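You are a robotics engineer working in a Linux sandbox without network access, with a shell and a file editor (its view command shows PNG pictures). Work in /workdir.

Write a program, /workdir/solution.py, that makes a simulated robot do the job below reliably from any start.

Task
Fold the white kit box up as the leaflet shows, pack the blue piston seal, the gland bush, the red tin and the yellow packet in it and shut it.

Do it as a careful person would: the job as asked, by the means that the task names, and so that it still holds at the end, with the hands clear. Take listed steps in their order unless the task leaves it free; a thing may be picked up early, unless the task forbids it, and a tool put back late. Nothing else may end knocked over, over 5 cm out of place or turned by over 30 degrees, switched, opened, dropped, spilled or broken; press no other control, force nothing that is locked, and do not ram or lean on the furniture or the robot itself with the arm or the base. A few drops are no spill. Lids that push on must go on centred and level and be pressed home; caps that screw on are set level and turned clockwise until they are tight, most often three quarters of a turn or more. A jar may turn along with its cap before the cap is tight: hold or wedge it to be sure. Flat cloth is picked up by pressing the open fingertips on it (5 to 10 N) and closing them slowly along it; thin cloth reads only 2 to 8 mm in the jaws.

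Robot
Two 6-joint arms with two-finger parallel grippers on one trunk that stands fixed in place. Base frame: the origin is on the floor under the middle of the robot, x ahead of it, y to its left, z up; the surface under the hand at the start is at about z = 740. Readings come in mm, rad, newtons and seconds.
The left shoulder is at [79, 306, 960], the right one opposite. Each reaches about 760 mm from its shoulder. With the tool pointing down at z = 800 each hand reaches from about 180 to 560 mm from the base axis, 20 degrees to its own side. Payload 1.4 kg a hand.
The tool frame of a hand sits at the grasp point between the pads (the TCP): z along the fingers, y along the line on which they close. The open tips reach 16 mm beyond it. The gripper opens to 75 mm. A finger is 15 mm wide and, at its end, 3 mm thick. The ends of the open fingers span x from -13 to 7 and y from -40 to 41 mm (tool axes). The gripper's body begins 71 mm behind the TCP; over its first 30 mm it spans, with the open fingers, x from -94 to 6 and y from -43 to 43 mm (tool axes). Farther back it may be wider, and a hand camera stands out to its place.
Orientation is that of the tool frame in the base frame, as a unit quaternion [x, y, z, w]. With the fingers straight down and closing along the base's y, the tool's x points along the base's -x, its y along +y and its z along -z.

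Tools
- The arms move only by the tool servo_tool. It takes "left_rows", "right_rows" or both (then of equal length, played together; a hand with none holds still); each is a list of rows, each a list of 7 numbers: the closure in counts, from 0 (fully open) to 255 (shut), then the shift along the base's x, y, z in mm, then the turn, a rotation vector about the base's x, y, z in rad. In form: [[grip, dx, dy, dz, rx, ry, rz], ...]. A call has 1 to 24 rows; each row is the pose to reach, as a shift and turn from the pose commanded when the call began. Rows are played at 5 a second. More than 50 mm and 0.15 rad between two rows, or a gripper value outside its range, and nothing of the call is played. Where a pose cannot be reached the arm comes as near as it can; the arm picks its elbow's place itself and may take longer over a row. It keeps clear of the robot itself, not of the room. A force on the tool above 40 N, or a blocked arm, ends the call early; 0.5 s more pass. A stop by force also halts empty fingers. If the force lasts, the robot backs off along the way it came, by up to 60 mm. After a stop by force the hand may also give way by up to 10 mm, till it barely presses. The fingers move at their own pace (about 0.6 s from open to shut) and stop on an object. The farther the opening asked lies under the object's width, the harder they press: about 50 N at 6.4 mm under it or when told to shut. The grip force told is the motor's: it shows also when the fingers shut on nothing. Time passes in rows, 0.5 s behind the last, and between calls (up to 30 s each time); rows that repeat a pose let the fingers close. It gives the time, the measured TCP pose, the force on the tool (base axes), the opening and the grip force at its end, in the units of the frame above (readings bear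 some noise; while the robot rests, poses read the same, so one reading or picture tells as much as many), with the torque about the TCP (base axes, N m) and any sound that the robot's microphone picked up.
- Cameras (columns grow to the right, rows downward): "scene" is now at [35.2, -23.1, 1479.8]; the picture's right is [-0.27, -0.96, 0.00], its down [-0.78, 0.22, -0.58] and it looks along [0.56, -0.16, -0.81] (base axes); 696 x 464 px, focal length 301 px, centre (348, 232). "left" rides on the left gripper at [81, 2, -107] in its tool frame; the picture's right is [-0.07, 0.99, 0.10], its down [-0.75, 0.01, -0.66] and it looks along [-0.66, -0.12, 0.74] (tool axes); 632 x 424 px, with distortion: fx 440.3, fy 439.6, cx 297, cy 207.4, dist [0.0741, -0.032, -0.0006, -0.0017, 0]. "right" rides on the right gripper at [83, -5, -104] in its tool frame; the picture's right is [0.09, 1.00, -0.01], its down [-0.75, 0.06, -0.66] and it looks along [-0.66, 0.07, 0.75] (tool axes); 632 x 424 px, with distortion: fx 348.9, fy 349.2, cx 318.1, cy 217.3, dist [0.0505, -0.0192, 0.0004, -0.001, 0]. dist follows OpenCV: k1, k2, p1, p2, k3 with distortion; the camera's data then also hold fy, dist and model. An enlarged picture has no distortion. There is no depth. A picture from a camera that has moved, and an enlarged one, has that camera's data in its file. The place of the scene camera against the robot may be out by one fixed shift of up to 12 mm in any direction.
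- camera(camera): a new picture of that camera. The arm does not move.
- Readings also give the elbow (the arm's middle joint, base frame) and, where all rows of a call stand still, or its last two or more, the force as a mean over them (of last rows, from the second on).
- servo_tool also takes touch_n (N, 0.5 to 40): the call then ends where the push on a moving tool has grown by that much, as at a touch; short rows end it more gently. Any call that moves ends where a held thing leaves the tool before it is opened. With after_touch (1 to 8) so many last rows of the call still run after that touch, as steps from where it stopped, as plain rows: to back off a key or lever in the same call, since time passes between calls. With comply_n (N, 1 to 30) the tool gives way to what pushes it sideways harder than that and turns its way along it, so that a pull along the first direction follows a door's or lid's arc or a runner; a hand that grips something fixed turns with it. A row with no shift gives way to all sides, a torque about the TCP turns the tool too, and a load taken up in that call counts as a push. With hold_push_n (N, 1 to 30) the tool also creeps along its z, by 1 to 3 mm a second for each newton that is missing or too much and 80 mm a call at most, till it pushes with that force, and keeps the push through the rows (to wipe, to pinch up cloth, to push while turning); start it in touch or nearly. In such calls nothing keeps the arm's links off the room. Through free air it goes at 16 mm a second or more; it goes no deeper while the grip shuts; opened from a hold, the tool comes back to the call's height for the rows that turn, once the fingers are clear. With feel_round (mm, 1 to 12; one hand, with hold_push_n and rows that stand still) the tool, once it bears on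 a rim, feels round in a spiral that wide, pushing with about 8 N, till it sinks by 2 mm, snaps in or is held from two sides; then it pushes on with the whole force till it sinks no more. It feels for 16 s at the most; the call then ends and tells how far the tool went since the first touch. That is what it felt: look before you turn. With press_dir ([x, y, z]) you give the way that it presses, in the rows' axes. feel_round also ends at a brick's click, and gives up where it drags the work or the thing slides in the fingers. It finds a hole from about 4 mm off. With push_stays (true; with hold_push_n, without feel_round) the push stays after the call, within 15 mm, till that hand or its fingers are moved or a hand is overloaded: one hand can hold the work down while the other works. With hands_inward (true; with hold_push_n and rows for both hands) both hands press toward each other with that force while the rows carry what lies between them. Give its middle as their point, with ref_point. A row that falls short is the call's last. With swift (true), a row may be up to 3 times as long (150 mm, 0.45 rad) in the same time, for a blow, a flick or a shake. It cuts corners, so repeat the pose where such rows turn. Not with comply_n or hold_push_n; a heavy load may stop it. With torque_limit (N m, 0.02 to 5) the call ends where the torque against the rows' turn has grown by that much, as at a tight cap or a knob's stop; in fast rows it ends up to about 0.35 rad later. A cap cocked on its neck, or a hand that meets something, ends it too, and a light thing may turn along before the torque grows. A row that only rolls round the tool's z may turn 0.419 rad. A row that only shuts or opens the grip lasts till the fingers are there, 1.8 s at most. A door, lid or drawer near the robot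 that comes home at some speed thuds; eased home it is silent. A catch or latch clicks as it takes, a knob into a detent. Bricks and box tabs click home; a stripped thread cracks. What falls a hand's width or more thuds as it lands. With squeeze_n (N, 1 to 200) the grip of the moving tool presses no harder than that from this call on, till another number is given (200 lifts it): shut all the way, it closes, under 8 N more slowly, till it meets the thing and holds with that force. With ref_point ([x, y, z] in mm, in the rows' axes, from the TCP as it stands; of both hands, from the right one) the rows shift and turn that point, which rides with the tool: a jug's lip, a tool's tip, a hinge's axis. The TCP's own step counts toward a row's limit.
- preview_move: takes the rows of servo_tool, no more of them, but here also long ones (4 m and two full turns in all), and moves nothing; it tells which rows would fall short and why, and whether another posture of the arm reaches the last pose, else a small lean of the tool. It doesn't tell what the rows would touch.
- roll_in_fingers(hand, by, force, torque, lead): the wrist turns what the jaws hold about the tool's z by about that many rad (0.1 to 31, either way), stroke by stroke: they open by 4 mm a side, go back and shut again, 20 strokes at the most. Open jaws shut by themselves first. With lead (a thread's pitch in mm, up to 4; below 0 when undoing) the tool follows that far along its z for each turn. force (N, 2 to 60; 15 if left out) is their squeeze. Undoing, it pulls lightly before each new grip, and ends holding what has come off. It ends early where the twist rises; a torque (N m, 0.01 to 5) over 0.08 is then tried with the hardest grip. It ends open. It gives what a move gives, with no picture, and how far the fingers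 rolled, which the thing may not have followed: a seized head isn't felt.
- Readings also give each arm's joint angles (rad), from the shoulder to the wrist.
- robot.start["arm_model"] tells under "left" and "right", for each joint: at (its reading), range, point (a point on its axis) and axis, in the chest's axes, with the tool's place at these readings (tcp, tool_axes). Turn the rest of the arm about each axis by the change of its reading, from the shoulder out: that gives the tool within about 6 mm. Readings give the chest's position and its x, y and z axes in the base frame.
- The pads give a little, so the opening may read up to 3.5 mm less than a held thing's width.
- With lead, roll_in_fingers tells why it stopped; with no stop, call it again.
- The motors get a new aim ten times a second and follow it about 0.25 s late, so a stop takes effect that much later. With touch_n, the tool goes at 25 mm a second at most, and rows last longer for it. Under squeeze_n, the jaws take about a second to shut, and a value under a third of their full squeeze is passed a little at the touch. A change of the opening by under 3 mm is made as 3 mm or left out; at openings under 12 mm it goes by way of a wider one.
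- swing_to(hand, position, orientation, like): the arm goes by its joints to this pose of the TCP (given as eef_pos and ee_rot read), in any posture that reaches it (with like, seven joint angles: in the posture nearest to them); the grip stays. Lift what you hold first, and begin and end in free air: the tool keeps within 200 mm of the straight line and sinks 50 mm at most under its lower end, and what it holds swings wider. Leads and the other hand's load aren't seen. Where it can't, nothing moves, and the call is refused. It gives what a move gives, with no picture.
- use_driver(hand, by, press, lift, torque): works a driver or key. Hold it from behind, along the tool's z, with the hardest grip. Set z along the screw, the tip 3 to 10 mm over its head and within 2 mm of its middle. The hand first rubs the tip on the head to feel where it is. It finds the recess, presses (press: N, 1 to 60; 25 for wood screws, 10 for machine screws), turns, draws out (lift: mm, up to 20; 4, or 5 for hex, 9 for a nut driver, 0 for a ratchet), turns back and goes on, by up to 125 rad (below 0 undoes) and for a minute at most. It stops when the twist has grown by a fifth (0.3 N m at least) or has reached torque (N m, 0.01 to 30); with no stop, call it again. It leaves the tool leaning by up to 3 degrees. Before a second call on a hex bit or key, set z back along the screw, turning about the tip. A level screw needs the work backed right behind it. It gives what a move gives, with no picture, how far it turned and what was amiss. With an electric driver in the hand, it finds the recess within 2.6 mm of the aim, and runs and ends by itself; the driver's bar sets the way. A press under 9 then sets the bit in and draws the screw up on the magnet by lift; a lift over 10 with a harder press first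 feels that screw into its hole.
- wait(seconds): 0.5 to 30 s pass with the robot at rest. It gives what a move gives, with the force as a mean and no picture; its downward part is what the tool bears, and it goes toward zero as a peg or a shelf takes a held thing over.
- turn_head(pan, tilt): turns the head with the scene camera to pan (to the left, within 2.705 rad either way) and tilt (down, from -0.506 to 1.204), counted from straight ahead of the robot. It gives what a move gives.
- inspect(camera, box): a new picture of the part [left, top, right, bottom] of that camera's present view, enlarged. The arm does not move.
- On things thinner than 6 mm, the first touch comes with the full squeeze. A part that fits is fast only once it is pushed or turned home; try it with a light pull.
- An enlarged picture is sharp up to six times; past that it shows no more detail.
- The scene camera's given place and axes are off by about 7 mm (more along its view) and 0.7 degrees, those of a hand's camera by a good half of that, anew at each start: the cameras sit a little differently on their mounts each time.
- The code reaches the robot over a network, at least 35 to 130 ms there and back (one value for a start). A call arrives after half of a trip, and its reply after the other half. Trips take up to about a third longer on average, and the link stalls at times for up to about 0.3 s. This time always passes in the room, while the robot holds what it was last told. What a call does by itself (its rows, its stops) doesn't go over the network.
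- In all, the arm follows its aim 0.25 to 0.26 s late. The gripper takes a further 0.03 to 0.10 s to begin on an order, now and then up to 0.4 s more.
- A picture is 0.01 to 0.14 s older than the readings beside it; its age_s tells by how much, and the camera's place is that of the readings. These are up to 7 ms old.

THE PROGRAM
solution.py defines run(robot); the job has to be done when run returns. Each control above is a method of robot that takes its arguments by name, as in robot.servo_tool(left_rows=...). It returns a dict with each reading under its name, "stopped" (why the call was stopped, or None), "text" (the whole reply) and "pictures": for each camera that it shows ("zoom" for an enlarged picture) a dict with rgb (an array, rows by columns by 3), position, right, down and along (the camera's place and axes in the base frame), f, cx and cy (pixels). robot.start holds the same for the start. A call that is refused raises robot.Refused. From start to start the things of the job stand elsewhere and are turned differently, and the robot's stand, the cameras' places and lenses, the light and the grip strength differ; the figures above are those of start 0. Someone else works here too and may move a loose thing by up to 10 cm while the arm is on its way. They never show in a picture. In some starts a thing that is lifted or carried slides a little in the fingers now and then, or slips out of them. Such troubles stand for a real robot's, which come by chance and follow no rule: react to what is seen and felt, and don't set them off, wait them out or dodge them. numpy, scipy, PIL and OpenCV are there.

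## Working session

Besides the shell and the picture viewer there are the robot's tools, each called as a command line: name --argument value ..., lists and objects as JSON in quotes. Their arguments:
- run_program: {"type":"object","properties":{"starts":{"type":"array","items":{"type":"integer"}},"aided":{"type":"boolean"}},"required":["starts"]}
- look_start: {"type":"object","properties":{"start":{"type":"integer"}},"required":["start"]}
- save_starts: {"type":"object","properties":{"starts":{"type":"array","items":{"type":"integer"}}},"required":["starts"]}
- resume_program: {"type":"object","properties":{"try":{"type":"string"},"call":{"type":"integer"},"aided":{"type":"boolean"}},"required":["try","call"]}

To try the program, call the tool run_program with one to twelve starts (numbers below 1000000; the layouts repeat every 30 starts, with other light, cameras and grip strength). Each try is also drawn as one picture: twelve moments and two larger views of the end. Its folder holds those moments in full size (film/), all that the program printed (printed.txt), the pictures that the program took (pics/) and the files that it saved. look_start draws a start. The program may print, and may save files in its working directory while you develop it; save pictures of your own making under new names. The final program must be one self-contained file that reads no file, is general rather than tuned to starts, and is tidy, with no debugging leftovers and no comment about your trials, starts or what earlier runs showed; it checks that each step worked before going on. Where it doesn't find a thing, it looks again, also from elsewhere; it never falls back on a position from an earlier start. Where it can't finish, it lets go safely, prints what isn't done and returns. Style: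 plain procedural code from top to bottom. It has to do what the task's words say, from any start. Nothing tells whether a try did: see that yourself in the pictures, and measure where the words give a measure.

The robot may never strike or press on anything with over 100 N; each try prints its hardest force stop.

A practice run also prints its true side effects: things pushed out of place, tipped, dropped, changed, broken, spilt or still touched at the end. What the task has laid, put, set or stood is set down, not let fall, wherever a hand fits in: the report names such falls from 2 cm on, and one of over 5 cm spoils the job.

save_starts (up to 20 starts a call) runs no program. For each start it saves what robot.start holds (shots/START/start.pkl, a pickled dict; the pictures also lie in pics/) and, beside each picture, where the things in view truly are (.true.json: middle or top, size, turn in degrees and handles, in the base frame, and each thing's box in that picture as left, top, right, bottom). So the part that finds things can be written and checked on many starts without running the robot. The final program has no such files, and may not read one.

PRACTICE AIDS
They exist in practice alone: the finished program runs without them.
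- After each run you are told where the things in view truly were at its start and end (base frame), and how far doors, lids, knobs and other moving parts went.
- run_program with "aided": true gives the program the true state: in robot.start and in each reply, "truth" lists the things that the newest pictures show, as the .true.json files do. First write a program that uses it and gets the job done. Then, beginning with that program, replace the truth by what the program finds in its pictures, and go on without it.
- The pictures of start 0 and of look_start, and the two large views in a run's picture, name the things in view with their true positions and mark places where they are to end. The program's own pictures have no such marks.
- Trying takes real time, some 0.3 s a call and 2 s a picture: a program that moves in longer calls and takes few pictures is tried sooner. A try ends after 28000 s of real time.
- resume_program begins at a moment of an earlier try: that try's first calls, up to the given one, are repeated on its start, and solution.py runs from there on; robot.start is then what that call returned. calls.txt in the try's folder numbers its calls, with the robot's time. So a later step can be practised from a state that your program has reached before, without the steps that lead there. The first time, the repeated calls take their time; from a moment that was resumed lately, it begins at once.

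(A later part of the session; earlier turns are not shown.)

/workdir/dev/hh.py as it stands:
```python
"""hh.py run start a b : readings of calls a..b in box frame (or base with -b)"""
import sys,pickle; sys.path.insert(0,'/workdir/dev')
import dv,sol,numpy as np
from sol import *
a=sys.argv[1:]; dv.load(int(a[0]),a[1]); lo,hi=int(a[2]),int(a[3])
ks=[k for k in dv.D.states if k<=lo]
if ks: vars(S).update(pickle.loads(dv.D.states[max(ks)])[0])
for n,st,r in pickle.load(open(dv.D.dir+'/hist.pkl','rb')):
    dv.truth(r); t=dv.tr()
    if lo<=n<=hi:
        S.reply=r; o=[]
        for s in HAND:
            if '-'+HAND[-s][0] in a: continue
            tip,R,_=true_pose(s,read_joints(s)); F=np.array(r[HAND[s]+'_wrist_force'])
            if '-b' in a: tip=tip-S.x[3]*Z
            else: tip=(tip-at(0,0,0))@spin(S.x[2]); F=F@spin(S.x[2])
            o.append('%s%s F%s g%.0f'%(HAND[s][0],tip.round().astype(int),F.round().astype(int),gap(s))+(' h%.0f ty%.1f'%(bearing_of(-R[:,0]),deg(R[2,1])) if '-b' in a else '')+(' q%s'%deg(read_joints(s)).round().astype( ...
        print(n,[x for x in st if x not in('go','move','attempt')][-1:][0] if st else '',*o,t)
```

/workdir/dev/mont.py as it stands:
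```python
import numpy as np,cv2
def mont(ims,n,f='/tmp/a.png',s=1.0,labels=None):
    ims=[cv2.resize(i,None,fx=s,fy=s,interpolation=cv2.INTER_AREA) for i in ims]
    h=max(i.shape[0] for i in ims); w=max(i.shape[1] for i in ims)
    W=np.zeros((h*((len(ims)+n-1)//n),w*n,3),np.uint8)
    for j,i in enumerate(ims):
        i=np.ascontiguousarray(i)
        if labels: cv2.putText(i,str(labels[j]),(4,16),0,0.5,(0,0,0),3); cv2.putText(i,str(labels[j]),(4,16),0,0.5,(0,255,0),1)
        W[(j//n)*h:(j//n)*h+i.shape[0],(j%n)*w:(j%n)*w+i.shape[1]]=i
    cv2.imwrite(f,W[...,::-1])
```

run_program --starts '[0,18,6,14,24,3,10,25]' --aided true

```text
start 0: the program ran to its end; ended at 626 s after 363 calls; force stops 1, the hardest at 40 N; side effects: none; picture: runs/075_start0/film.png
truly, at the start (base frame, mm): white kit box middle [483.0, -205.0, 741.0], turned 46.0 degrees; blue piston seal middle [273.0, -408.0, 748.0], turned 144.0 degrees; white kit box inside top [481.0, -204.0, 743.0], turned 46.0 degrees; gland bush middle [595.0, 189.0, 749.0], turned 157.0 degrees; red tin middle [376.0, 134.0, 749.0], turned -165.0 degrees; yellow packet middle [263.0, -309.0, 750.0], turned -35.0 degrees; white kit box left back ear middle [338.0, -216.0, 741.0], turned to 0.0 degrees (shut 90.0, open 0.0); white kit box left side middle [406.0, -283.0, 741.0], turned to 0.0 degrees (shut 90.0, open 0.0); white kit box left lid wing middle [277.0, -142.0, 741.0], turned to 0.0 degrees (shut 90.0, open 0.0); white kit box back wall middle [413.0, -137.0, 741.0], turned to -0.0 degrees (shut 90.0, open 0.0); white kit box lid middle [348.0, -73.0, 741.0], turned to 0.0 degrees (shut 90.0, open 0.0); white kit box left front ear middle [478.0, -352.0, 741.0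], turned to -0.0 degrees (shut 90.0, open 0.0); white kit box lid flap middle [286.0, -13.0, 741.0], turned to 0.0 degrees (shut 90.0, open 0.0); white kit box front wall middle [552.0, -272.0, 741.0], turned to -0.0 degrees (shut 90.0, open 0.0); white kit box right back ear middle [490.0, -60.0, 741.0], turned to 0.0 degrees (shut 90.0, open 0.0); white kit box wall top middle [570.0, -290.0, 741.0], turned to -0.0 degrees (shut 90.0, open 0.0)
truly, at the end (base frame, mm): white kit box middle [424.0, -148.0, 741.0], turned -114.0 degrees; blue piston seal middle [273.0, -408.0, 748.0], turned 144.0 degrees; white kit box inside top [426.0, -149.0, 743.0], turned -114.0 degrees; gland bush middle [451.0, 270.0, 749.0], turned 164.0 degrees; red tin middle [349.0, 285.0, 749.0], turned -139.0 degrees; yellow packet middle [371.0, -401.0, 750.0], turned -18.0 degrees; white kit box right side middle [387.0, -233.0, 763.0], turned to 72.3 degrees (shut 90.0, open 0.0); white kit box right front ear middle [327.0, -178.0, 771.0], turned to 76.5 degrees (shut 90.0, open 0.0); white kit box right back ear middle [462.0, -240.0, 770.0], turned to 88.8 degrees (shut 90.0, open 0.0)
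truly, parts that move: white kit box left back ear turns from 90 (shut) to 0 (open) degrees: 0 at the start, -78.5 to 172 on the way, 89.6 at the end; white kit box left side turns from 90 (shut) to 0 (open) degrees: 0 at the start, 0 to 161 on the way, 72.4 at the end; white kit box left lid wing turns from 90 (shut) to 0 (open) degrees: 0 at the start, 0 to 0 on the way, 0 at the end; white kit box back wall turns from 90 (shut) to 0 (open) degrees: -0 at the start, -1 to 0.1 on the way, -0 at the end; white kit box lid turns from 90 (shut) to 0 (open) degrees: 0 at the start, 0 to 0 on the way, 0 at the end; white kit box left front ear turns from 90 (shut) to 0 (open) degrees: -0 at the start, -78.6 to 172 on the way, 77.6 at the end; white kit box lid flap turns from 90 (shut) to 0 (open) degrees: 0 at the start, -0.1 to 0 on the way, 0 at the end; white kit box front wall turns from 90 (shut) to 0 (open) degrees: -0 at the start, -0 to 90.6 on the way, 51.5 at the end

start 18: the program ran to its end; ended at 411 s after 246 calls; force stops 1, the hardest at 40 N; side effects: none; picture: runs/075_start18/film.png
truly, at the start (base frame, mm): white kit box middle [430.0, -151.0, 745.0], turned -111.0 degrees; blue piston seal middle [495.0, 230.0, 751.0], turned 166.0 degrees; white kit box inside top [432.0, -151.0, 746.0], turned -111.0 degrees; gland bush middle [384.0, -326.0, 752.0], turned -167.0 degrees; red tin middle [427.0, -393.0, 752.0], turned -58.0 degrees; yellow packet middle [304.0, 177.0, 752.0], turned 83.0 degrees; white kit box right front ear middle [298.0, -216.0, 745.0], turned to -0.0 degrees (shut 90.0, open 0.0); white kit box right side middle [391.0, -252.0, 745.0], turned to 0.0 degrees (shut 90.0, open 0.0); white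 kit box left front ear middle [377.0, -13.0, 745.0], turned to -0.0 degrees (shut 90.0, open 0.0); white kit box front wall middle [340.0, -115.0, 745.0], turned to -0.0 degrees (shut 90.0, open 0.0); white kit box wall top middle [316.0, -106.0, 745.0], turned to -0.0 degrees (shut 90.0, open 0.0); white kit box right back ear middle [480.0, -287.0, 745.0], turned to 0.0 degrees (shut 90.0, open 0.0); white kit box inner wall middle [292.0, -97.0, 745.0], turned to 0.0 degrees (shut 90.0, open 0.0); white kit box back wall middle [521.0, -186.0, 745.0], turned to -0.0 degrees (shut 90.0, open 0.0); white kit box left side middle [470.0, -49.0, 745.0], turned to 0.0 degrees (shut 90.0, open 0.0); white kit box right lid wing middle [573.0, -312.0, 745.0], turned to 0.0 degrees (shut 90.0, open 0.0)
truly, at the end (base frame, mm): white kit box middle [516.0, -199.0, 745.0], turned -136.0 degrees; blue piston seal middle [495.0, 230.0, 751.0], turned 166.0 degrees; white kit box inside top [517.0, -200.0, 746.0], turned -136.0 degrees; gland bush middle [344.0, -344.0, 752.0], turned -164.0 degrees; red tin middle [427.0, -393.0, 752.0], turned -58.0 degrees; yellow packet middle [304.0, 177.0, 752.0], turned 83.0 degrees; white kit box right side middle [453.0, -260.0, 767.0], turned to 87.0 degrees (shut 90.0, open 0.0); white kit box right back ear middle [521.0, -294.0, 768.0], turned to 88.4 degrees (shut 90.0, open 0.0); white kit box right front ear middle [424.0, -189.0, 769.0], turned to 89.3 degrees (shut 90.0, open 0.0); white kit box right lid wing middle [577.0, -406.0, 745.0], turned to 0.1 degrees (shut 90.0, open 0.0)
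truly, parts that move: white kit box right front ear turns from 90 (shut) to 0 (open) degrees: -0 at the start, -78.9 to 172 on the way, 89.3 at the end; white kit box right side turns from 90 (shut) to 0 (open) degrees: 0 at the start, 0 to 161.3 on the way, 87 at the end; white kit box left front ear turns from 90 (shut) to 0 (open) degrees: -0 at the start, -77.3 to 172 on the way, 89.8 at the end; white kit box front wall turns from 90 (shut) to 0 (open) degrees: -0 at the start, -0 to 0.3 on the way, 0 at the end; white kit box wall top turns from 90 (shut) to 0 (open) degrees: -0 at the start, -0.3 to 0.5 on the way, 0.5 at the end; white kit box right back ear turns from 90 (shut) to 0 (open) degrees: 0 at the start, -78.9 to 172 on the way, 88.4 at the end; white kit box inner wall turns from 90 (shut) to 0 (open) degrees: 0 at the start, -0.2 to 0.6 on the way, 0.6 at the end; white kit box back wall turns from 90 (shut) to 0 (open) degrees: -0 at the start, -0.1 to -0 on the way, 0 at the end

start 6: the program ran to its end; ended at 791 s after 474 calls; force stops 0; side effects: none; picture: runs/075_start6/film.png
truly, at the start (base frame, mm): white kit box middle [310.0, 225.0, 746.0], turned -68.0 degrees; blue piston seal middle [187.0, 499.0, 752.0], turned 3.0 degrees; white kit box inside top [312.0, 225.0, 747.0], turned -68.0 degrees; gland bush middle [292.0, 428.0, 753.0], turned -78.0 degrees; red tin middle [342.0, -155.0, 753.0], turned 55.0 degrees; yellow packet middle [426.0, -30.0, 753.0], turned 45.0 degrees; white kit box right front ear middle [258.0, 87.0, 746.0], turned to -0.0 degrees (shut 90.0, open 0.0); white kit box right side middle [350.0, 123.0, 746.0], turned to 0.0 degrees (shut 90.0, open 0.0); white kit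 box left side middle [270.0, 326.0, 746.0], turned to 0.0 degrees (shut 90.0, open 0.0); white kit box left front ear middle [178.0, 290.0, 746.0], turned to -0.0 degrees (shut 90.0, open 0.0); white kit box wall top middle [196.0, 180.0, 746.0], turned to -0.0 degrees (shut 90.0, open 0.0); white kit box front wall middle [220.0, 189.0, 746.0], turned to -0.0 degrees (shut 90.0, open 0.0); white kit box inner wall middle [172.0, 170.0, 746.0], turned to 0.0 degrees (shut 90.0, open 0.0); white kit box left back ear middle [359.0, 361.0, 746.0], turned to 0.0 degrees (shut 90.0, open 0.0); white kit box right back ear middle [439.0, 159.0, 746.0], turned to 0.0 degrees (shut 90.0, open 0.0); white kit box back wall middle [400.0, 260.0, 746.0], turned to -0.0 degrees (shut 90.0, open 0.0)
truly, at the end (base frame, mm): white kit box middle [338.0, -2.0, 746.0], turned -89.0 degrees; white kit box inside top [339.0, -2.0, 747.0], turned -89.0 degrees; leaflet middle [391.0, 662.0, 877.0], turned -54.0 degrees
truly, parts that move: white kit box right front ear turns from 90 (shut) to 0 (open) degrees: -0 at the start, -77.4 to 172 on the way, 89.6 at the end; white kit box right side turns from 90 (shut) to 0 (open) degrees: 0 at the start, 0 to 160.8 on the way, 89.7 at the end; white kit box left side turns from 90 (shut) to 0 (open) degrees: 0 at the start, 0 to 160.9 on the way, 90.4 at the end; white kit box left front ear turns from 90 (shut) to 0 (open) degrees: -0 at the start, -78.1 to 172 on the way, 89.6 at the end; white kit box wall top turns from 90 (shut) to 0 (open) degrees: -0 at the start, -0 to 81.5 on the way, 79.2 at the end; white kit box front wall turns from 90 (shut) to 0 (open) degrees: -0 at the start, -0.1 to 90.6 on the way, 89.5 at the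 end; white kit box inner wall turns from 90 (shut) to 0 (open) degrees: 0 at the start, -1.3 to 123.4 on the way, 99.7 at the end; white kit box left back ear turns from 90 (shut) to 0 (open) degrees: 0 at the start, -78.1 to 172 on the way, 89.4 at the end

start 14: the program ran to its end; ended at 342 s after 231 calls; force stops 1, the hardest at 40 N; side effects: none; picture: runs/075_start14/film.png
truly, at the start (base frame, mm): white kit box middle [331.0, 111.0, 741.0], turned -123.0 degrees; blue piston seal middle [339.0, -203.0, 749.0], turned 74.0 degrees; white kit box inside top [332.0, 110.0, 743.0], turned -123.0 degrees; gland bush middle [321.0, 300.0, 749.0], turned 29.0 degrees; red tin middle [272.0, -127.0, 749.0], turned 7.0 degrees; yellow packet middle [195.0, 356.0, 750.0], turned -120.0 degrees; white kit box right side middle [271.0, 19.0, 741.0], turned to 0.0 degrees (shut 90.0, open 0.0); white kit box right back ear middle [352.0, -33.0, 741.0], turned to 0.0 degrees (shut 90.0, open 0.0); white kit box right front ear middle [188.0, 73.0, 741.0], turned to -0.0 degrees (shut 90.0, open 0.0); white kit box back wall middle [412.0, 58.0, 742.0], turned to 0.0 degrees (shut 90.0, open 0.0); white kit box right lid wing middle [437.0, -76.0, 741.0], turned to 0.0 degrees (shut 90.0, open 0.0); white kit box front wall middle [249.0, 164.0, 741.0], turned to 0.0 degrees (shut 90.0, open 0.0); white kit box left front ear middle [306.0, 256.0, 741.0], turned to -0.0 degrees (shut 90.0, open 0.0); white kit box wall top middle [228.0, 178.0, 741.0], turned to 0.0 degrees (shut 90.0, open 0.0); white kit box lid middle [489.0, 9.0, 741.0], turned to -0.0 degrees (shut 90.0, open 0.0); white kit box inner wall middle [206.0, 191.0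, 741.0], turned to 0.0 degrees (shut 90.0, open 0.0)
truly, at the end (base frame, mm): white kit box middle [450.0, 24.0, 742.0], turned -93.0 degrees; blue piston seal middle [342.0, -268.0, 749.0], turned 63.0 degrees; white kit box inside top [452.0, 24.0, 743.0], turned -93.0 degrees; gland bush middle [321.0, 300.0, 749.0], turned 29.0 degrees; red tin middle [347.0, -359.0, 749.0], turned -75.0 degrees; yellow packet middle [195.0, 356.0, 750.0], turned -120.0 degrees; leaflet middle [597.0, 466.0, 873.0], turned -87.0 degrees
truly, parts that move: white kit box right side turns from 90 (shut) to 0 (open) degrees: 0 at the start, 0 to 0.1 on the way, 0.1 at the end; white kit box right back ear turns from 90 (shut) to 0 (open) degrees: 0 at the start, 0 to 0.1 on the way, 0.1 at the end; white kit box right front ear turns from 90 (shut) to 0 (open) degrees: -0 at the start, -0 to -0 on the way, 0 at the end; white kit box back wall turns from 90 (shut) to 0 (open) degrees: 0 at the start, 0 to 0 on the way, -0 at the end; white kit box right lid wing turns from 90 (shut) to 0 (open) degrees: 0 at the start, 0 to 0 on the way, 0 at the end; white kit box front wall turns from 90 (shut) to 0 (open) degrees: 0 at the start, 0 to 0.1 on the way, 0.1 at the end; white kit box left front ear turns from 90 (shut) to 0 (open) degrees: -0 at the start, -72.3 to -0 on the way, -35.2 at the end; white kit box wall top turns from 90 (shut) to 0 (open) degrees: 0 at the start, -0.1 to 0 on the way, -0.1 at the end

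start 24: the program ran to its end; ended at 707 s after 404 calls; force stops 2, the hardest at 40 N; side effects: none; picture: runs/075_start24/film.png
truly, at the start (base frame, mm): white kit box middle [436.0, 140.0, 737.0], turned -72.0 degrees; blue piston seal middle [426.0, 407.0, 745.0], turned -107.0 degrees; white kit box inside top [438.0, 141.0, 739.0], turned -72.0 degrees; gland bush middle [540.0, -82.0, 745.0], turned 10.0 degrees; red tin middle [683.0, -3.0, 745.0], turned 155.0 degrees; yellow packet middle [521.0, 332.0, 745.0], turned 76.0 degrees; white kit box left front ear middle [309.0, 214.0, 737.0], turned to -0.0 degrees (shut 90.0, open 0.0); white kit box left side middle [403.0, 244.0, 737.0], turned to 0.0 degrees (shut 90.0, open 0.0); white kit box front wall middle [344.0, 111.0, 737.0], turned to -0.0 degrees (shut 90.0, open 0.0); white kit box wall top middle [319.0, 103.0, 737.0], turned to -0.0 degrees (shut 90.0, open 0.0); white kit box inner wall middle [295.0, 95.0, 737.0], turned to 0.0 degrees (shut 90.0, open 0.0); white kit box left back ear middle [495.0, 273.0, 737.0], turned to 0.0 degrees (shut 90.0, open 0.0); white kit box back wall middle [529.0, 170.0, 737.0], turned to -0.0 degrees (shut 90.0, open 0.0); white kit box right front ear middle [375.0, 6.0, 737.0], turned to -0.0 degrees (shut 90.0, open 0.0); white kit box right side middle [469.0, 36.0, 737.0], turned to 0.0 degrees (shut 90.0, open 0.0); white kit box left lid wing middle [589.0, 292.0, 737.0], turned to 0.0 degrees (shut 90.0, open 0.0)
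truly, at the end (base frame, mm): white kit box middle [340.0, 5.0, 737.0], turned -86.0 degrees; blue piston seal middle [426.0, 407.0, 745.0], turned -107.0 degrees; white kit box inside top [342.0, 5.0, 739.0], turned -86.0 degrees; gland bush middle [404.0, -301.0, 745.0], turned -2.0 degrees; red tin middle [377.0, 484.0, 745.0], turned -150.0 degrees; yellow packet middle [340.0, 397.0, 745.0], turned 18.0 degrees
truly, parts that move: white kit box left front ear turns from 90 (shut) to 0 (open) degrees: -0 at the start, -77.5 to 172 on the way, 89.6 at the end; white kit box left side turns from 90 (shut) to 0 (open) degrees: 0 at the start, 0 to 160.7 on the way, 90 at the end; white kit box front wall turns from 90 (shut) to 0 (open) degrees: -0 at the start, -0 to 90.6 on the way, 89.4 at the end; white kit box wall top turns from 90 (shut) to 0 (open) degrees: -0 at the start, -0.2 to 97.5 on the way, 86.8 at the end; white kit box inner wall turns from 90 (shut) to 0 (open) degrees: 0 at the start, -0.9 to 109.6 on the way, 92.2 at the end; white kit box left back ear turns from 90 (shut) to 0 (open) degrees: 0 at the start, -77.5 to 172 on the way, 88.7 at the end; white kit box back wall turns from 90 (shut) to 0 (open) degrees: -0 at the start, -1.1 to 86.9 on the way, 19.5 at the end; white kit box right front ear turns from 90 (shut) to 0 (open) degrees: -0 at the start, -78.3 to 172 on the way, 89.6 at the end

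start 3: the program ran to its end; ended at 528 s after 342 calls; force stops 0; side effects: none; picture: runs/075_start3/film.png
truly, at the start (base frame, mm): white kit box middle [428.0, -78.0, 732.0], turned -111.0 degrees; blue piston seal middle [380.0, -400.0, 739.0], turned 100.0 degrees; white kit box inside top [429.0, -78.0, 733.0], turned -111.0 degrees; gland bush middle [646.0, 59.0, 740.0], turned -36.0 degrees; red tin middle [365.0, -248.0, 739.0], turned 91.0 degrees; yellow packet middle [439.0, 130.0, 739.0], turned -179.0 degrees; white kit box right front ear middle [296.0, -144.0, 732.0], turned to -0.0 degrees (shut 90.0, open 0.0); white kit box right side middle [388.0, -179.0, 732.0], turned to 0.0 degrees (shut 90.0, open 0.0); white kit box right back ear middle [478.0, -214.0, 732.0], turned to 0.0 degrees (shut 90.0, open 0.0); white kit box front wall middle [337.0, -43.0, 732.0], turned to -0.0 degrees (shut 90.0, open 0.0); white kit box wall top middle [313.0, -33.0, 732.0], turned to -0.0 degrees (shut 90.0, open 0.0); white kit box inner wall middle [289.0, -24.0, 732.0], turned to -0.0 degrees (shut 90.0, open 0.0); white kit box back wall middle [518.0, -112.0, 732.0], turned to -0.0 degrees (shut 90.0, open 0.0); white kit box right lid wing middle [570.0, -239.0, 732.0], turned to 0.0 degrees (shut 90.0, open 0.0); white kit box lid middle [603.0, -145.0, 732.0], turned to 0.0 degrees (shut 90.0, open 0.0); white kit box left front ear middle [374.0, 60.0, 732.0], turned to -0.0 degrees (shut 90.0, open 0.0)
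truly, at the end (base frame, mm): white kit box middle [428.0, -78.0, 732.0], turned -111.0 degrees; blue piston seal middle [380.0, -400.0, 739.0], turned 100.0 degrees; white kit box inside top [429.0, -78.0, 733.0], turned -111.0 degrees; gland bush middle [646.0, 59.0, 740.0], turned -36.0 degrees; red tin middle [307.0, -338.0, 739.0], turned 43.0 degrees; yellow packet middle [397.0, 226.0, 739.0], turned 166.0 degrees; white kit box right side middle [388.0, -179.0, 732.0], turned to 0.0 degrees (shut 90.0, open 0.0); white kit box right front ear middle [296.0, -144.0, 732.0], turned to -0.0 degrees (shut 90.0, open 0.0)
truly, parts that move: white kit box right front ear turns from 90 (shut) to 0 (open) degrees: -0 at the start, -0 to -0 on the way, -0 at the end; white kit box right side turns from 90 (shut) to 0 (open) degrees: 0 at the start, 0 to 0 on the way, 0 at the end; white kit box right back ear turns from 90 (shut) to 0 (open) degrees: 0 at the start, 0 to 0 on the way, 0 at the end; white kit box front wall turns from 90 (shut) to 0 (open) degrees: -0 at the start, -0 to -0 on the way, -0 at the end; white kit box wall top turns from 90 (shut) to 0 (open) degrees: -0 at the start, -0 to -0 on the way, -0 at the end; white kit box inner wall turns from 90 (shut) to 0 (open) degrees: -0 at the start, -0 to -0 on the way, -0 at the end; white kit box back wall turns from 90 (shut) to 0 (open) degrees: -0 at the start, -0 to -0 on the way, -0 at the end; white kit box right lid wing turns from 90 (shut) to 0 (open) degrees: 0 at the start, 0 to 0 on the way, 0 at the end

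start 10: the program ran to its end; ended at 411 s after 246 calls; force stops 0; side effects: none; picture: runs/075_start10/film.png
truly, at the start (base frame, mm): white kit box middle [329.0, 61.0, 735.0], turned -87.0 degrees; blue piston seal middle [423.0, 333.0, 743.0], turned 120.0 degrees; white kit box inside top [331.0, 61.0, 736.0], turned -87.0 degrees; gland bush middle [264.0, 235.0, 742.0], turned 155.0 degrees; red tin middle [439.0, -266.0, 743.0], turned 148.0 degrees; yellow packet middle [643.0, -187.0, 743.0], turned -12.0 degrees; white kit box left side middle [323.0, 170.0, 735.0], turned to 0.0 degrees (shut 90.0, open 0.0); white kit box left back ear middle [419.0, 175.0, 735.0], turned to 0.0 degrees (shut 90.0, open 0.0); white kit box right side middle [335.0, -48.0, 735.0], turned to 0.0 degrees (shut 90.0, open 0.0); white kit box left front ear middle [224.0, 165.0, 735.0], turned to -0.0 degrees (shut 90.0, open 0.0); white kit box right front ear middle [236.0, -53.0, 735.0], turned to -0.0 degrees (shut 90.0, open 0.0); white kit box back wall middle [426.0, 67.0, 735.0], turned to -0.0 degrees (shut 90.0, open 0.0); white kit box left lid wing middle [514.0, 171.0, 735.0], turned to 0.0 degrees (shut 90.0, open 0.0); white kit box right back ear middle [431.0, -42.0, 735.0], turned to 0.0 degrees (shut 90.0, open 0.0); white kit box front wall middle [232.0, 56.0, 735.0], turned to -0.0 degrees (shut 90.0, open 0.0); white kit box wall top middle [206.0, 55.0, 735.0], turned to -0.0 degrees (shut 90.0, open 0.0)
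truly, at the end (base frame, mm): white kit box middle [343.0, 12.0, 735.0], turned -77.0 degrees; blue piston seal middle [423.0, 333.0, 743.0], turned 120.0 degrees; white kit box inside top [345.0, 12.0, 736.0], turned -77.0 degrees; gland bush middle [264.0, 235.0, 742.0], turned 155.0 degrees; red tin middle [460.0, -318.0, 743.0], turned 149.0 degrees; yellow packet middle [359.0, -326.0, 743.0], turned -4.0 degrees
truly, parts that move: white kit box left side turns from 90 (shut) to 0 (open) degrees: 0 at the start, 0 to 160.6 on the way, 87.9 at the end; white kit box left back ear turns from 90 (shut) to 0 (open) degrees: 0 at the start, -77.3 to 172 on the way, 89 at the end; white kit box right side turns from 90 (shut) to 0 (open) degrees: 0 at the start, 0 to 160.8 on the way, 90.3 at the end; white kit box left front ear turns from 90 (shut) to 0 (open) degrees: -0 at the start, -77.3 to 172 on the way, 82.4 at the end; white kit box right front ear turns from 90 (shut) to 0 (open) degrees: -0 at the start, -77.9 to 172 on the way, 89.6 at the end; white kit box back wall turns from 90 (shut) to 0 (open) degrees: -0 at the start, -1.3 to 0.1 on the way, 0 at the end; white kit box left lid wing turns from 90 (shut) to 0 (open) degrees: 0 at the start, 0 to 0 on the way, 0 at the end; white kit box right back ear turns from 90 (shut) to 0 (open) degrees: 0 at the start, -77.8 to 172 on the way, 88.9 at the end

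start 25: the program ran to its end; ended at 734 s after 427 calls; force stops 1, the hardest at 40 N; side effects: none; picture: runs/075_start25/film.png
truly, at the start (base frame, mm): white kit box middle [433.0, -24.0, 734.0], turned -99.0 degrees; blue piston seal middle [372.0, 281.0, 741.0], turned -113.0 degrees; white kit box inside top [434.0, -25.0, 735.0], turned -99.0 degrees; gland bush middle [211.0, -367.0, 741.0], turned -80.0 degrees; red tin middle [239.0, 223.0, 741.0], turned 117.0 degrees; yellow packet middle [290.0, -177.0, 741.0], turned -10.0 degrees; white kit box left front ear middle [351.0, 98.0, 734.0], turned to -0.0 degrees (shut 90.0, open 0.0); white kit box inner wall middle [286.0, -2.0, 734.0], turned to 0.0 degrees (shut 90.0, open 0.0); white kit box wall top middle [311.0, -6.0, 734.0], turned to -0.0 degrees (shut 90.0, open 0.0); white kit box front wall middle [337.0, -10.0, 734.0], turned to -0.0 degrees (shut 90.0, open 0.0); white kit box right front ear middle [318.0, -117.0, 734.0], turned to -0.0 degrees (shut 90.0, open 0.0); white kit box left side middle [449.0, 83.0, 734.0], turned to 0.0 degrees (shut 90.0, open 0.0); white kit box right side middle [416.0, -132.0, 734.0], turned to 0.0 degrees (shut 90.0, open 0.0); white kit box left back ear middle [544.0, 69.0, 734.0], turned to 0.0 degrees (shut 90.0, open 0.0); white kit box right back ear middle [511.0, -147.0, 734.0], turned to 0.0 degrees (shut 90.0, open 0.0); white kit box back wall middle [528.0, -39.0, 734.0], turned to -0.0 degrees (shut 90.0, open 0.0)
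truly, at the end (base frame, mm): white kit box middle [344.0, -26.0, 734.0], turned -89.0 degrees; white kit box inside top [346.0, -26.0, 735.0], turned -89.0 degrees
truly, parts that move: white kit box left front ear turns from 90 (shut) to 0 (open) degrees: -0 at the start, -78.6 to 172 on the way, 89.6 at the end; white kit box inner wall turns from 90 (shut) to 0 (open) degrees: 0 at the start, -1.1 to 124.8 on the way, 99.1 at the end; white kit box wall top turns from 90 (shut) to 0 (open) degrees: -0 at the start, -0 to 83.9 on the way, 79.8 at the end; white kit box front wall turns from 90 (shut) to 0 (open) degrees: -0 at the start, -0.2 to 90.7 on the way, 89.5 at the end; white kit box right front ear turns from 90 (shut) to 0 (open) degrees: -0 at the start, -78.5 to 172 on the way, 89.6 at the end; white kit box left side turns from 90 (shut) to 0 (open) degrees: 0 at the start, 0 to 161 on the way, 91.2 at the end; white kit box right side turns from 90 (shut) to 0 (open) degrees: 0 at the start, 0 to 160.9 on the way, 89.4 at the end; white kit box left back ear turns from 90 (shut) to 0 (open) degrees: 0 at the start, -78.5 to 172 on the way, 89.4 at the end
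```

```bash
cd /workdir && python3 dev/lg.py 75
```

```text
== start0 =[480 -205 45 ]; place [420 -100 -96]; pickg39; pickg48; D [499 -186 45]; =[514 -180 47]; T 210 [559 -160 -0]; =[594 -144 5]; pickg48; pickg40; D [434 -104 5]; =[446 -112 3]; T 210 [479 -120 -29]; =[526 -130 -21]; D [486 -190 -21]; =[484 -190 -22]; T -90 [400 -117 -59]; =[373 -101 -56]; D [453 -201 -56]; =[454 -199 -53]; T -90 [421 -77 -96 ]; =[412 -42 -91]; 
  STOP 147 stopped in row 9 (right hand): the force on the tool passed its limit at 40 N (the readings are from after the
 ; 
  PRINT advance_blank: stopped in row 9 (right hand): the force on the tool passed its limit at 40 N (the readings are from after the stop); the command
 ; =[412 -42 -91]; place [420 -100 -96]; D [412 -102 -91]; =[413 -107 -90]; T -90 [414 -90 -96 ]; =[411 -78 -93]; D [420 -100 -93]; =[423 -106 -93]; 209:L2; 214:L42; 232:L90 LF-39 LB-39; 240:R2; 245:R52; 263:R90 RF-39 RB-39; 276:R91 RF90 RB89; 290:L91 LF90 LB90; 299:T0; 307:F0/31 T50/1; 309:F0/31 T50/1; 310lt; 319:F43 T25/1 I0/21; 330lt; 332lt; 334lt; 336 roll_front t580 [439 -107 -96 0] L70 F88 T-3 I11; 337lt; 
  PRINT Gave up because the box is not to be seen. Not done: fold the box, pack the yellow packet, pack the blue piston seal, pack the gland bush, pack 
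 ; 363 end real771 t625 [424 -148 -114 0] L72 R72 LF78 RF76 F52 T3 I31
== start10 =[329 59 -86]; place [430 0 -90]; 
  15 unsteady 1 0.96
 ; =[323 64 -86]; pickg41; D [430 0 -86]; =[431 -3 -82]; T -90 [430 19 -90 ]; =[429 33 -89]; D [430 0 -89]; =[431 -0 -88]; 88:L44; 107:L89 LF-38 LB-38; 115:R3; 120:R39; 139:R90 RF-38 RB-38; 152:R90 RF90 RB89; 166:L90 LF90 LB89; 
  NOTE 171 left hand out of reach, approached as far as the arm can: row 12 (row 12: the arm would meet the other arm; short by 5.0 mm and 0.017 rad)
 ; 175:T34/5 I0/32; 177:T34/5 I0/32; 186:F45 T28/6 I0/18 0.51; 200 roll_front t317 [441 -7 -92 0] LF84 F34 T5 I16; 211:LF95/83 F92/34 T99/5 I92/16; 214 tip_box t345 [360 9 -83 0] LF82; 220 raise_lid t360 [342 12 -77 0]; 229 twist_wings t386 [343 12 -77 0]; 
  PRINT Gave up because the box is not to be seen. Not done: fold the box, pack the yellow packet, pack the blue piston seal, pack the gland bush, pack 
 ; 246 end real531 t410 [343 12 -77 0]
== start14 =[342 126 -121]; place [430 0 -90]; pickg48; pickg46; D [425 99 -121]; =[431 99 -119]; 
  NOTE 80 the left forearm leant on something, up to 5 N
 ; T -90 [409 13 -90 ]; =[399 -18 -93 ]; D [430 0 -93]; =[436 4 -94 ]; 
  STOP 121 stopped in row 12 (right hand): the force on the tool passed its limit at 40 N (the readings are from after th
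 ; 
  PRINT lift_side: stopped in row 12 (right hand): the force on the tool passed its limit at 40 N (the readings are from after the stop); the commanded 
 ; 127:L0; 134:L0; 139:L0; 144:L0; 149:L2; 154:L41; 175:L89 LF-36 LB-36; 183:R0; 190:R0; 195:R0; 202:R0; 207:R0; 214:R0; 219:R0; 226:R0; 
  PRINT Gave up because the right side does not stay up. Not done: fold the box, pack the yellow packet, pack the blue piston seal, pack the gland bush,
 ; 231 end real420 t342 [450 24 -93 0] LF-35 LB-35
== start18 =[416 -159 -111]; place [420 -130 -102]; 26lt; pickg38; T 210 [432 -142 -102 ]; =[432 -136 -102]; D [420 -130 -102]; =[419 -127 -102]; 78:L0; 83:L3; 88:L35; 107:L89 LF-38 LB-38; 115:R2; 120:R44; 137:R90 RF-39 RB-39; 150:R90 RF90 RB89; 164:L97/90 LF98/91 LB89; 166:L97/90 LF98/91; 173:L97/90 LF98/90 T0 0.55; 175:L97/90 LF98/90 0.57; 181:L97/90 LF98/90 T0 0.55; 183:L97/90 LF98/90; 
  STOP 185 stopped in row 8 (right hand): the force on the tool passed its limit at 40 N (the readings are from after the
 ; 
  PRINT lift_front: stopped in row 8 (right hand): the force on the tool passed its limit at 40 N (the readings are from after the stop); the commanded 
 ; 192:L97/89 LF98/90 T0 0.51; 194:L97/89 LF98/90; 200:L97/89 LF98/90 T0 0.57; 202:L97/89 LF98/90; 208:L97/89 LF98/90 T0; 210:L97/89 LF98/90; 216:L97/89 LF98/90 T0; 218:L97/89 LF98/90; 224:L97/89 LF98/90 T0; 226:L97/89 LF98/90; 232:L97/89 LF98/90 T0; 234:L97/89 LF98/90; 240:L97/89 LF98/90 T0 0.55; 
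  PRINT Gave up because the front wall does not stay up. Not done: fold the box, pack the yellow packet, pack the blue piston seal, pack the gland bush,
 ; 246 end real535 t411 [516 -199 -136 0]
== start24 =[450 139 -71]; place [452 30 -90]; pickg39; pickg42; D [475 81 -71]; =[478 83 -68]; T -90 [466 147 -90 ]; =[461 169 -87]; pickg42; pickg42; D [452 30 -87]; =[451 44 -84 ]; D [491 24 -84 ]; =[495 21 -82]; T -90 [494 44 -90 ]; =[495 61 -89]; D [452 30 -89]; =[449 34 -88]; 168:L3; 173:L41; 191:L89 LF-38 LB-38; 199:R3; 204:R46; 222:R90 RF-38 RB-38; 235:R98/90 RF97/90 RB89; 238:R98/90 RF97/90; 249:L90 R98/90 LF90 RF97/90 LB89; 251:R98/90 RF97/90; 
  NOTE 254 left hand out of reach, approached as far as the arm can: row 10 (row 10: the arm would meet the other arm; short by 8.0 mm and 0.017 rad)
 ; 258:R98/90 RF97/90 T1; 
  STOP 259 stopped in row 9 (left hand): the force on the tool passed its limit at 40 N (the readings are from after the 
 ; 
  PRINT lift_front: stopped in row 9 (left hand): the force on the tool passed its limit at 40 N (the readings are from after the stop); the commanded p
 ; 266:R98/90 RF97/90 T1; 268:R98/90 RF97/90; 
  NOTE 270 left hand out of reach, approached as far as the arm can: row 11 (row 11: the arm would meet the other arm; short by 8.0 mm and 0.017 rad)
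 ; 274:R98/90 RF97/90 T0; 276:R98/90 RF97/90; 
  STOP 277 stopped in row 9 (left hand): the force on the tool passed its limit at 40 N (the readings are from after the 
 ; 
  PRINT lift_front: stopped in row 9 (left hand): the force on the tool passed its limit at 40 N (the readings are from after the stop); the commanded p
 ; 284:R98/90 RF97/90 T0; 286:R98/90 RF97/90; 
  STOP 288 stopped in row 13 (left hand): the arm was blocked (hand on something outside); the commanded pose is now the 
 ; 
  PRINT lift_front: stopped in row 13 (left hand): the arm was blocked (hand on something outside); the commanded pose is now the measured one
 ; 
  NOTE 291 right hand out of reach, approached as far as the arm can: row 1 (row 1: the arm can't take that pose from this posture; short by 0.0 mm and 
 ; 295:R98/90 RF97/90 T1; 297:R98/90 RF97/90; 305:R98/90 RF97/90 F0/18 T50/15 I0/10 0.52; 307:R98/90 RF97/90 F0/18 T50/15 I0/10; 314:R98/90 RF97/90 F41 T25/15 I0/9; 326lt; 328lt; 330 roll_front t552 [486 12 -101 0] F90 T71 I110; clickclick; 339:R98/90 RF97/90 F89 T88 I91 0.55; 342 tip_box t577 [338 20 -90 13] T88 I93; 348 raise_lid t592 [342 19 -90 0] B87 Lid9 RW4; 357 twist_wings t619 [336 6 -85 0] B35 Lid0 LW53 RW61; 360:B35 LW53 RW61; 
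  NOTE 366 right hand out of reach, approached as far as the arm can: row 17 (row 17: joint 4 at its end (1 is at the shoulder); short by 6.0 mm and 0.0
 ; 369 twist_flap t649 [337 5 -85 0] B26 Lid60 Fl55; 371:B42/26 Fl71/? 0.57; 375:B35/21 Lid0/15 Fl71/53 rock35; 
  PRINT Gave up because the box is not to be seen. Not done: fold the box, pack the yellow packet, pack the blue piston seal, pack the gland bush, pack 
 ; 404 end real907 t707 [340 5 -86 0] B20 Lid17 LW93 Fl53
== start25 =[425 -14 -98]; place [420 -40 -96]; pickg44; D [420 -40 -98]; =[415 -50 -98 ]; 73:L3; 78:L38; 97:L90 LF-39 LB-39; 105:R4; 110:R42; 127:R89 RF-38 RB-38; 140:R90 RF90 RB90; 154:L91 LF91 LB90; 163:T19/9 I0/8; 165:T19/9 I0/8 0.54; 172:F14 T38/11 I0/30; 179:F42 T29/11 I0/16; 191lt; 194 roll_front t322 [426 -55 -101 0] F91 T56 I123; clickclick; 205:F89 T99/82 I96; 208 tip_box t352 [343 -20 -90 14] T82 I99; 214 raise_lid t368 [347 -20 -89 0] T80 B87 Lid9 RW4; 223 twist_wings t395 [350 -27 -88 0] B36 Lid0 LW54 RW58; 226:B36 LW54 RW58; 235 twist_flap t425 [351 -28 -88 0] B38 Lid4 Fl63; 237:B38 Fl65/?; 241:B33 rock33; 
  STOP 252 stopped in row 3 (left hand): the force on the tool passed its limit at 40 N (the readings are from after the 
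 ; 
  PRINT fold_wing: stopped in row 3 (left hand): the force on the tool passed its limit at 40 N (the readings are from after the stop); the commanded po
 ; 258:LW90 rock33; 262:B33 rock33; 278:RW103/93 rock33 0.55; 286:B34/? RW103/93; pickg44; 300:RW103/93; pickg50; 322:RW103/93; pickg40; pickg40; 364:RW103/93; pickg46; 386:RW103/93; 398:B35; 422 shut_lid t724 [344 -26 -89 0] B90 Lid93 Fl87; 426:B88/? Lid93 RW103/92; 
  PRINT The box is folded, packed and shut.
 ; 427 end real967 t734 [344 -26 -89 0]
== start3 =[429 -74 -111]; place [430 -120 -93]; pickg45; pickg41; 
  PRINT advance_blank: a finger has landed on the gland bush
 ; =[427 -80 -111]; place [430 -120 -93]; 
  PRINT advance_blank: a finger has landed on the gland bush
 ; =[428 -80 -111]; place [430 -120 -93]; 
  PRINT advance_blank: a finger has landed on the gland bush
 ; =[428 -80 -111]; place [430 -120 -93]; 
  PRINT advance_blank: a finger has landed on the gland bush
 ; =[428 -80 -111]; place [430 -120 -93]; 
  PRINT advance_blank: a finger has landed on the gland bush
 ; =[428 -80 -111]; place [430 -120 -93]; 
  PRINT advance_blank: a finger has landed on the gland bush
 ; =[428 -80 -111]; place [430 -120 -93]; 
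  PRINT advance_blank: a finger has landed on the gland bush
 ; =[428 -80 -111]; place [430 -120 -93]; 
  PRINT advance_blank: a finger has landed on the gland bush
 ; =[428 -79 -111]; place [430 -120 -93]; 
  PRINT advance_blank: a finger has landed on the gland bush
 ; =[428 -79 -111]; place [430 -120 -93]; 
  PRINT advance_blank: a finger has landed on the gland bush
 ; =[428 -79 -111]; place [430 -120 -93]; 
  PRINT advance_blank: a finger has landed on the gland bush
 ; =[428 -79 -111]; place [430 -120 -93]; 
  PRINT advance_blank: a finger has landed on the gland bush
 ; =[428 -79 -111]; place [430 -120 -93]; 
  PRINT advance_blank: a finger has landed on the gland bush
 ; =[428 -79 -111]; place [430 -120 -93]; 
  PRINT advance_blank: a finger has landed on the gland bush
 ; =[428 -79 -111]; place [430 -120 -93]; 
  PRINT advance_blank: a finger has landed on the gland bush
 ; =[428 -79 -111]; place [430 -120 -93]; 
  PRINT advance_blank: a finger has landed on the gland bush
 ; =[428 -79 -111]; place [430 -120 -93]; 
  PRINT advance_blank: a finger has landed on the gland bush
 ; =[428 -79 -111]; place [430 -120 -93]; 
  PRINT advance_blank: a finger has landed on the gland bush
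 ; =[428 -79 -111]; place [430 -120 -93]; 
  PRINT advance_blank: a finger has landed on the gland bush
 ; =[428 -79 -111]; place [430 -120 -93]; 
  PRINT advance_blank: a finger has landed on the gland bush
 ; =[428 -79 -111]; place [430 -120 -93]; 
  PRINT Gave up because the blank does not slide to its place. Not done: fold the box, pack the yellow packet, pack the blue piston seal, pack the gland
 ; 342 end real481 t528 [428 -78 -111 0]
== start6 =[301 234 -67]; place [430 0 -90]; 
  12 unsteady 1 0.90
 ; =[302 231 -67]; pickg44; pickg38; D [380 90 -67]; =[386 87 -65]; T 210 [391 63 -90 ]; =[394 47 -89]; D [430 0 -89]; =[432 4 -87]; 109:L4; 114:L42; 132:L90 LF-38 LB-38; 140:R0; 145:R0; 150:R3; 155:R45; 174:R89 RF-38 RB-38; 187:R89 RF90 RB89; 201:L90 LF90 LB89; 210:T25/11 I0/8 0.54; 217:F7 T38/12 I0/26; 224:F41 T27/12 I0/15; 238 roll_front t380 [445 -6 -90 0] F91 T56 I122; clickclick; 249:F89 T95/82 I98; 252 tip_box t409 [352 -5 -90 14] T81 I100; 258 raise_lid t425 [356 -5 -90 0] T79 B85 Lid9 RW3; 267 twist_wings t451 [352 -9 -90 0] B34 Lid0 LW55 RW56; 270:B34 LW55 RW56; 279 twist_flap t480 [352 -9 -90 0] B37 Lid4 Fl63; 281:B37 Fl64/?; 285:B32 rock32; 301:LW101/94 rock32; 307:B32 LW101/94 rock32; 323:LW101/94 RW102/93 rock32; 332:B34/? LW101/94 RW102/93; pickg39; 346:LW101/94 RW102/93; pickg49; 
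  NOTE 372 the left forearm leant on something, up to 10 N
 ; pickg49; 390:LW101/94 RW102/93; pickg37; 412:LW101/94; pickg44; 434:RW102/93; 445:B34 RW102/93; 469 shut_lid t781 [338 -2 -89 0] B88 Lid95 Fl84; 473:B90/? Lid95 LW101/93 RW102/93 0.52; 
  PRINT The box is folded, packed and shut.
 ; 474 end real1000 t790 [338 -2 -89 0]
```

```bash
cd /workdir && python3 dev/hh.py 75 10 169 200 -l | cut -c1-120; echo; python3 dev/hh.py 75 0 320 336 -l| cut -c1-120; echo;  python3 dev/hh.py 75 25 180 194 -l| cut -c1-120
```

```text
169 lift_edge l[ -59 -146   76] F[ 0  1 -1] g17 [435, -5, -89, 0] 
170 lift_edge l[ -47 -171    4] F[ 0 -1  6] g20 [435, -5, -89, 0] 
171 lift_edge l[ -51 -117   54] F[-2 -8  5] g20 [443, -7, -92, 0] LF90 LB89 RB89 T23 I48
172 lift_edge l[ -40 -166   56] F[1 1 0] g20 [443, -7, -92, 0] T5 I32
173 put_front_up l[-127  -99   74] F[-1 -2  1] g75 [443, -7, -92, 0] 
176 hold l[-128  -99   73] F[-1 -2  0] g75 [441, -6, -92, 0] 
178 raise_front l[ -24 -114    8] F[-1 -3  1] g8 [441, -6, -92, 0] F4 T13 I49
179 raise_front l[ -24 -114    8] F[-1 -5  3] g4 [441, -6, -92, 0] T25 I43
180 raise_front l[-22 -62  54] F[-2 -8 -1] g2 [441, -6, -92, 0] F91 T0 I-5
181 raise_front l[-26 -79  99] F[0 0 0] g30 [441, -6, -92, 0] F64 T6 I17
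182 put_front_up l[-132  -88   72] F[-2 -3  0] g75 [441, -6, -92, 0] F45
187 roll_front l[ -42 -103   65] F[-2 -2  1] g0 [441, -6, -92, 0] F38
188 roll_front l[-40 -72  79] F[-1 -2  0] g0 [441, -7, -92, 0] 
189 roll_front l[-39 -56  85] F[-2 -1  0] g0 [441, -7, -92, 0] 
190 roll_front l[-41 -41  78] F[-1 -1  1] g0 [441, -7, -92, 0] 
191 roll_front l[-44 -36  65] F[-2 -2  0] g15 [441, -7, -92, 0] 
192 roll_front l[-42 -37  53] F[-1  0  3] g50 [441, -7, -92, 0] LF86
193 roll_front l[-37 -34  46] F[0 1 8] g54 [441, -7, -92, 0] 
194 roll_front l[-32 -37  41] F[ 0  2 10] g54 [441, -7, -92, 0] F35
195 roll_front l[-26 -40  30] F[-1  1 13] g44 [441, -7, -92, 0] F28
196 roll_front l[-24 -38  16] F[ 2 -1  8] g30 [441, -7, -92, 0] 
197 roll_front l[-28 -36  14] F[1 0 4] g22 [441, -7, -92, 0] LF85 F32
198 roll_front l[-29 -37  13] F[2 2 4] g16 [441, -7, -92, 0] 
199 roll_front l[-31 -39  12] F[2 3 2] g11 [441, -7, -92, 0] 
200 roll_front l[-33 -41  10] F[0 3 2] g5 [441, -7, -92, 0] 

320 roll_front l[ -45 -133   61] F[-2 -2 -1] g0 [438, -109, -97, 0] 
321 roll_front l[ -45 -102   79] F[-1 -2 -1] g0 [438, -109, -97, 0] F62
322 roll_front l[-45 -82  83] F[-2 -2  0] g0 [438, -109, -97, 0] F74 I24
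323 roll_front l[-45 -63  81] F[-1 -3  1] g0 [438, -109, -97, 0] F86 T4 I26
324 roll_front l[-46 -55  72] F[-2 -4  3] g15 [438, -109, -97, 0] F91 T10 I41
325 roll_front l[-45 -55  54] F[-1 -3  3] g50 [438, -109, -97, 0] T17 I66
326 roll_front l[-45 -60  31] F[-1 -3  3] g55 [438, -109, -97, 0] I103
327 roll_front l[-56 -78   8] F[-1 -1  1] g55 [438, -109, -97, 0] RF89 F50 T4 I59
328 roll_front l[-61 -86   4] F[-1 -2  1] g45 [438, -109, -97, 0] F47 I57
329 roll_front l[-62 -83   8] F[-1 -5  5] g31 [438, -109, -97, 0] L81 LF82 F56 I46
330 roll_front l[-62 -81  15] F[ 1 -1  0] g21 [438, -109, -97, 0] L75 F68 T0 I25
331 roll_front l[-61 -80  14] F[-5 -6  9] g22 [438, -109, -97, 0] 
332 roll_front l[-62 -78  18] F[0 1 0] g17 [439, -108, -97, 0] L72 F73 T3 I31
333 roll_front l[-58 -80  16] F[-4 -2 10] g17 [438, -108, -97, 0] T1 I20
334 roll_front l[-58 -76  19] F[ 0 -1  1] g11 [439, -107, -96, 0] L70 LF86 F80 T3 I21
335 roll_front l[-57 -76  17] F[-3 -2  6] g12 [439, -107, -96, 0] 
336 roll_front l[-57 -72  19] F[-2  1 10] g6 [439, -107, -96, 0] LF89 F88 T-3 I11

180 roll_front l[ -45 -130   61] F[-1 -2  0] g0 [426, -55, -101, 0] 
181 roll_front l[ -45 -100   77] F[-1 -3 -1] g0 [426, -55, -101, 0] F61
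182 roll_front l[-45 -79  82] F[-2 -3  0] g0 [426, -55, -101, 0] F74 T14 I19
183 roll_front l[-45 -60  80] F[ 0 -3  0] g0 [426, -55, -101, 0] F85 T16 I23
184 roll_front l[-46 -52  71] F[ 0 -4  2] g14 [426, -55, -101, 0] F91 T23 I34
185 roll_front l[-46 -54  54] F[ 0 -2  4] g50 [426, -55, -101, 0] T32 I49
186 roll_front l[-45 -56  36] F[-1 -1  3] g53 [426, -55, -101, 0] T44 I64
187 roll_front l[-45 -69  21] F[1 2 3] g53 [426, -55, -101, 0] F88 T46 I93
188 roll_front l[-49 -77   9] F[0 0 3] g45 [426, -55, -101, 0] RF90 T45 I116
189 roll_front l[-50 -62   7] F[ 0 -1  0] g30 [426, -55, -101, 0] T39 I114
190 roll_front l[-50 -65   6] F[-1 -1  2] g20 [426, -55, -101, 0] F90 I125
191 roll_front l[-48 -67   5] F[0 1 0] g15 [426, -55, -101, 0] T46
192 roll_front l[-48 -68   5] F[0 4 1] g15 [426, -55, -101, 0] 
193 roll_front l[-48 -69   5] F[0 3 1] g12 [426, -55, -101, 0] T51
194 roll_front l[-48 -70   5] F[0 3 0] g9 [426, -55, -101, 0] T56 I123
```

```bash
cd /workdir && grep -E "look|calibrate" runs/075_start10/log.txt | cut -c1-70 | tail -12; python3 dev/rl.py 75 10 175,177,186
```

```text
115 look t167 0.93 [-6.   2.   0.3] R3/3
120 look t174 0.93 [-6.   2.1  0.3] R39/39
139 look t194 0.83 [-6.   2.4  0.4] R90/90 RF-38/-38 RB-37/-38
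141 look t201 0.88 [-5.7  2.5  0.4]
152 look t227 0.81 [-6.2  2.3  0.1] R91/90 RF94/90 RB89/89
155 look t235 0.77 [-6.2  2.1  0. ]
166 look t262 0.72 [-5.6  2.2  0.3] L91/90 LF95/90 LB89/89
168 look t268 0.68 [-5.7  2.4  0.3]
175 look t279 0.61 [-5.4  2.2  0.4] T34/5 I0/32
177 look t284 0.66 [-5.7  1.8  0.3] T34/5 I0/32
186 look t297 0.51 [-6.1  1.6  0.4] F45/45 T28/6 I0/18
211 look t336 0.65 [-6.   2.4  0.2] LF95/83 F92/34 T99/5 I92/16
10 175  0.61 [-5.4  2.2  0.4] T34/5 ; 10 177  0.66 [-5.7  1.8  0.3] ; 
```

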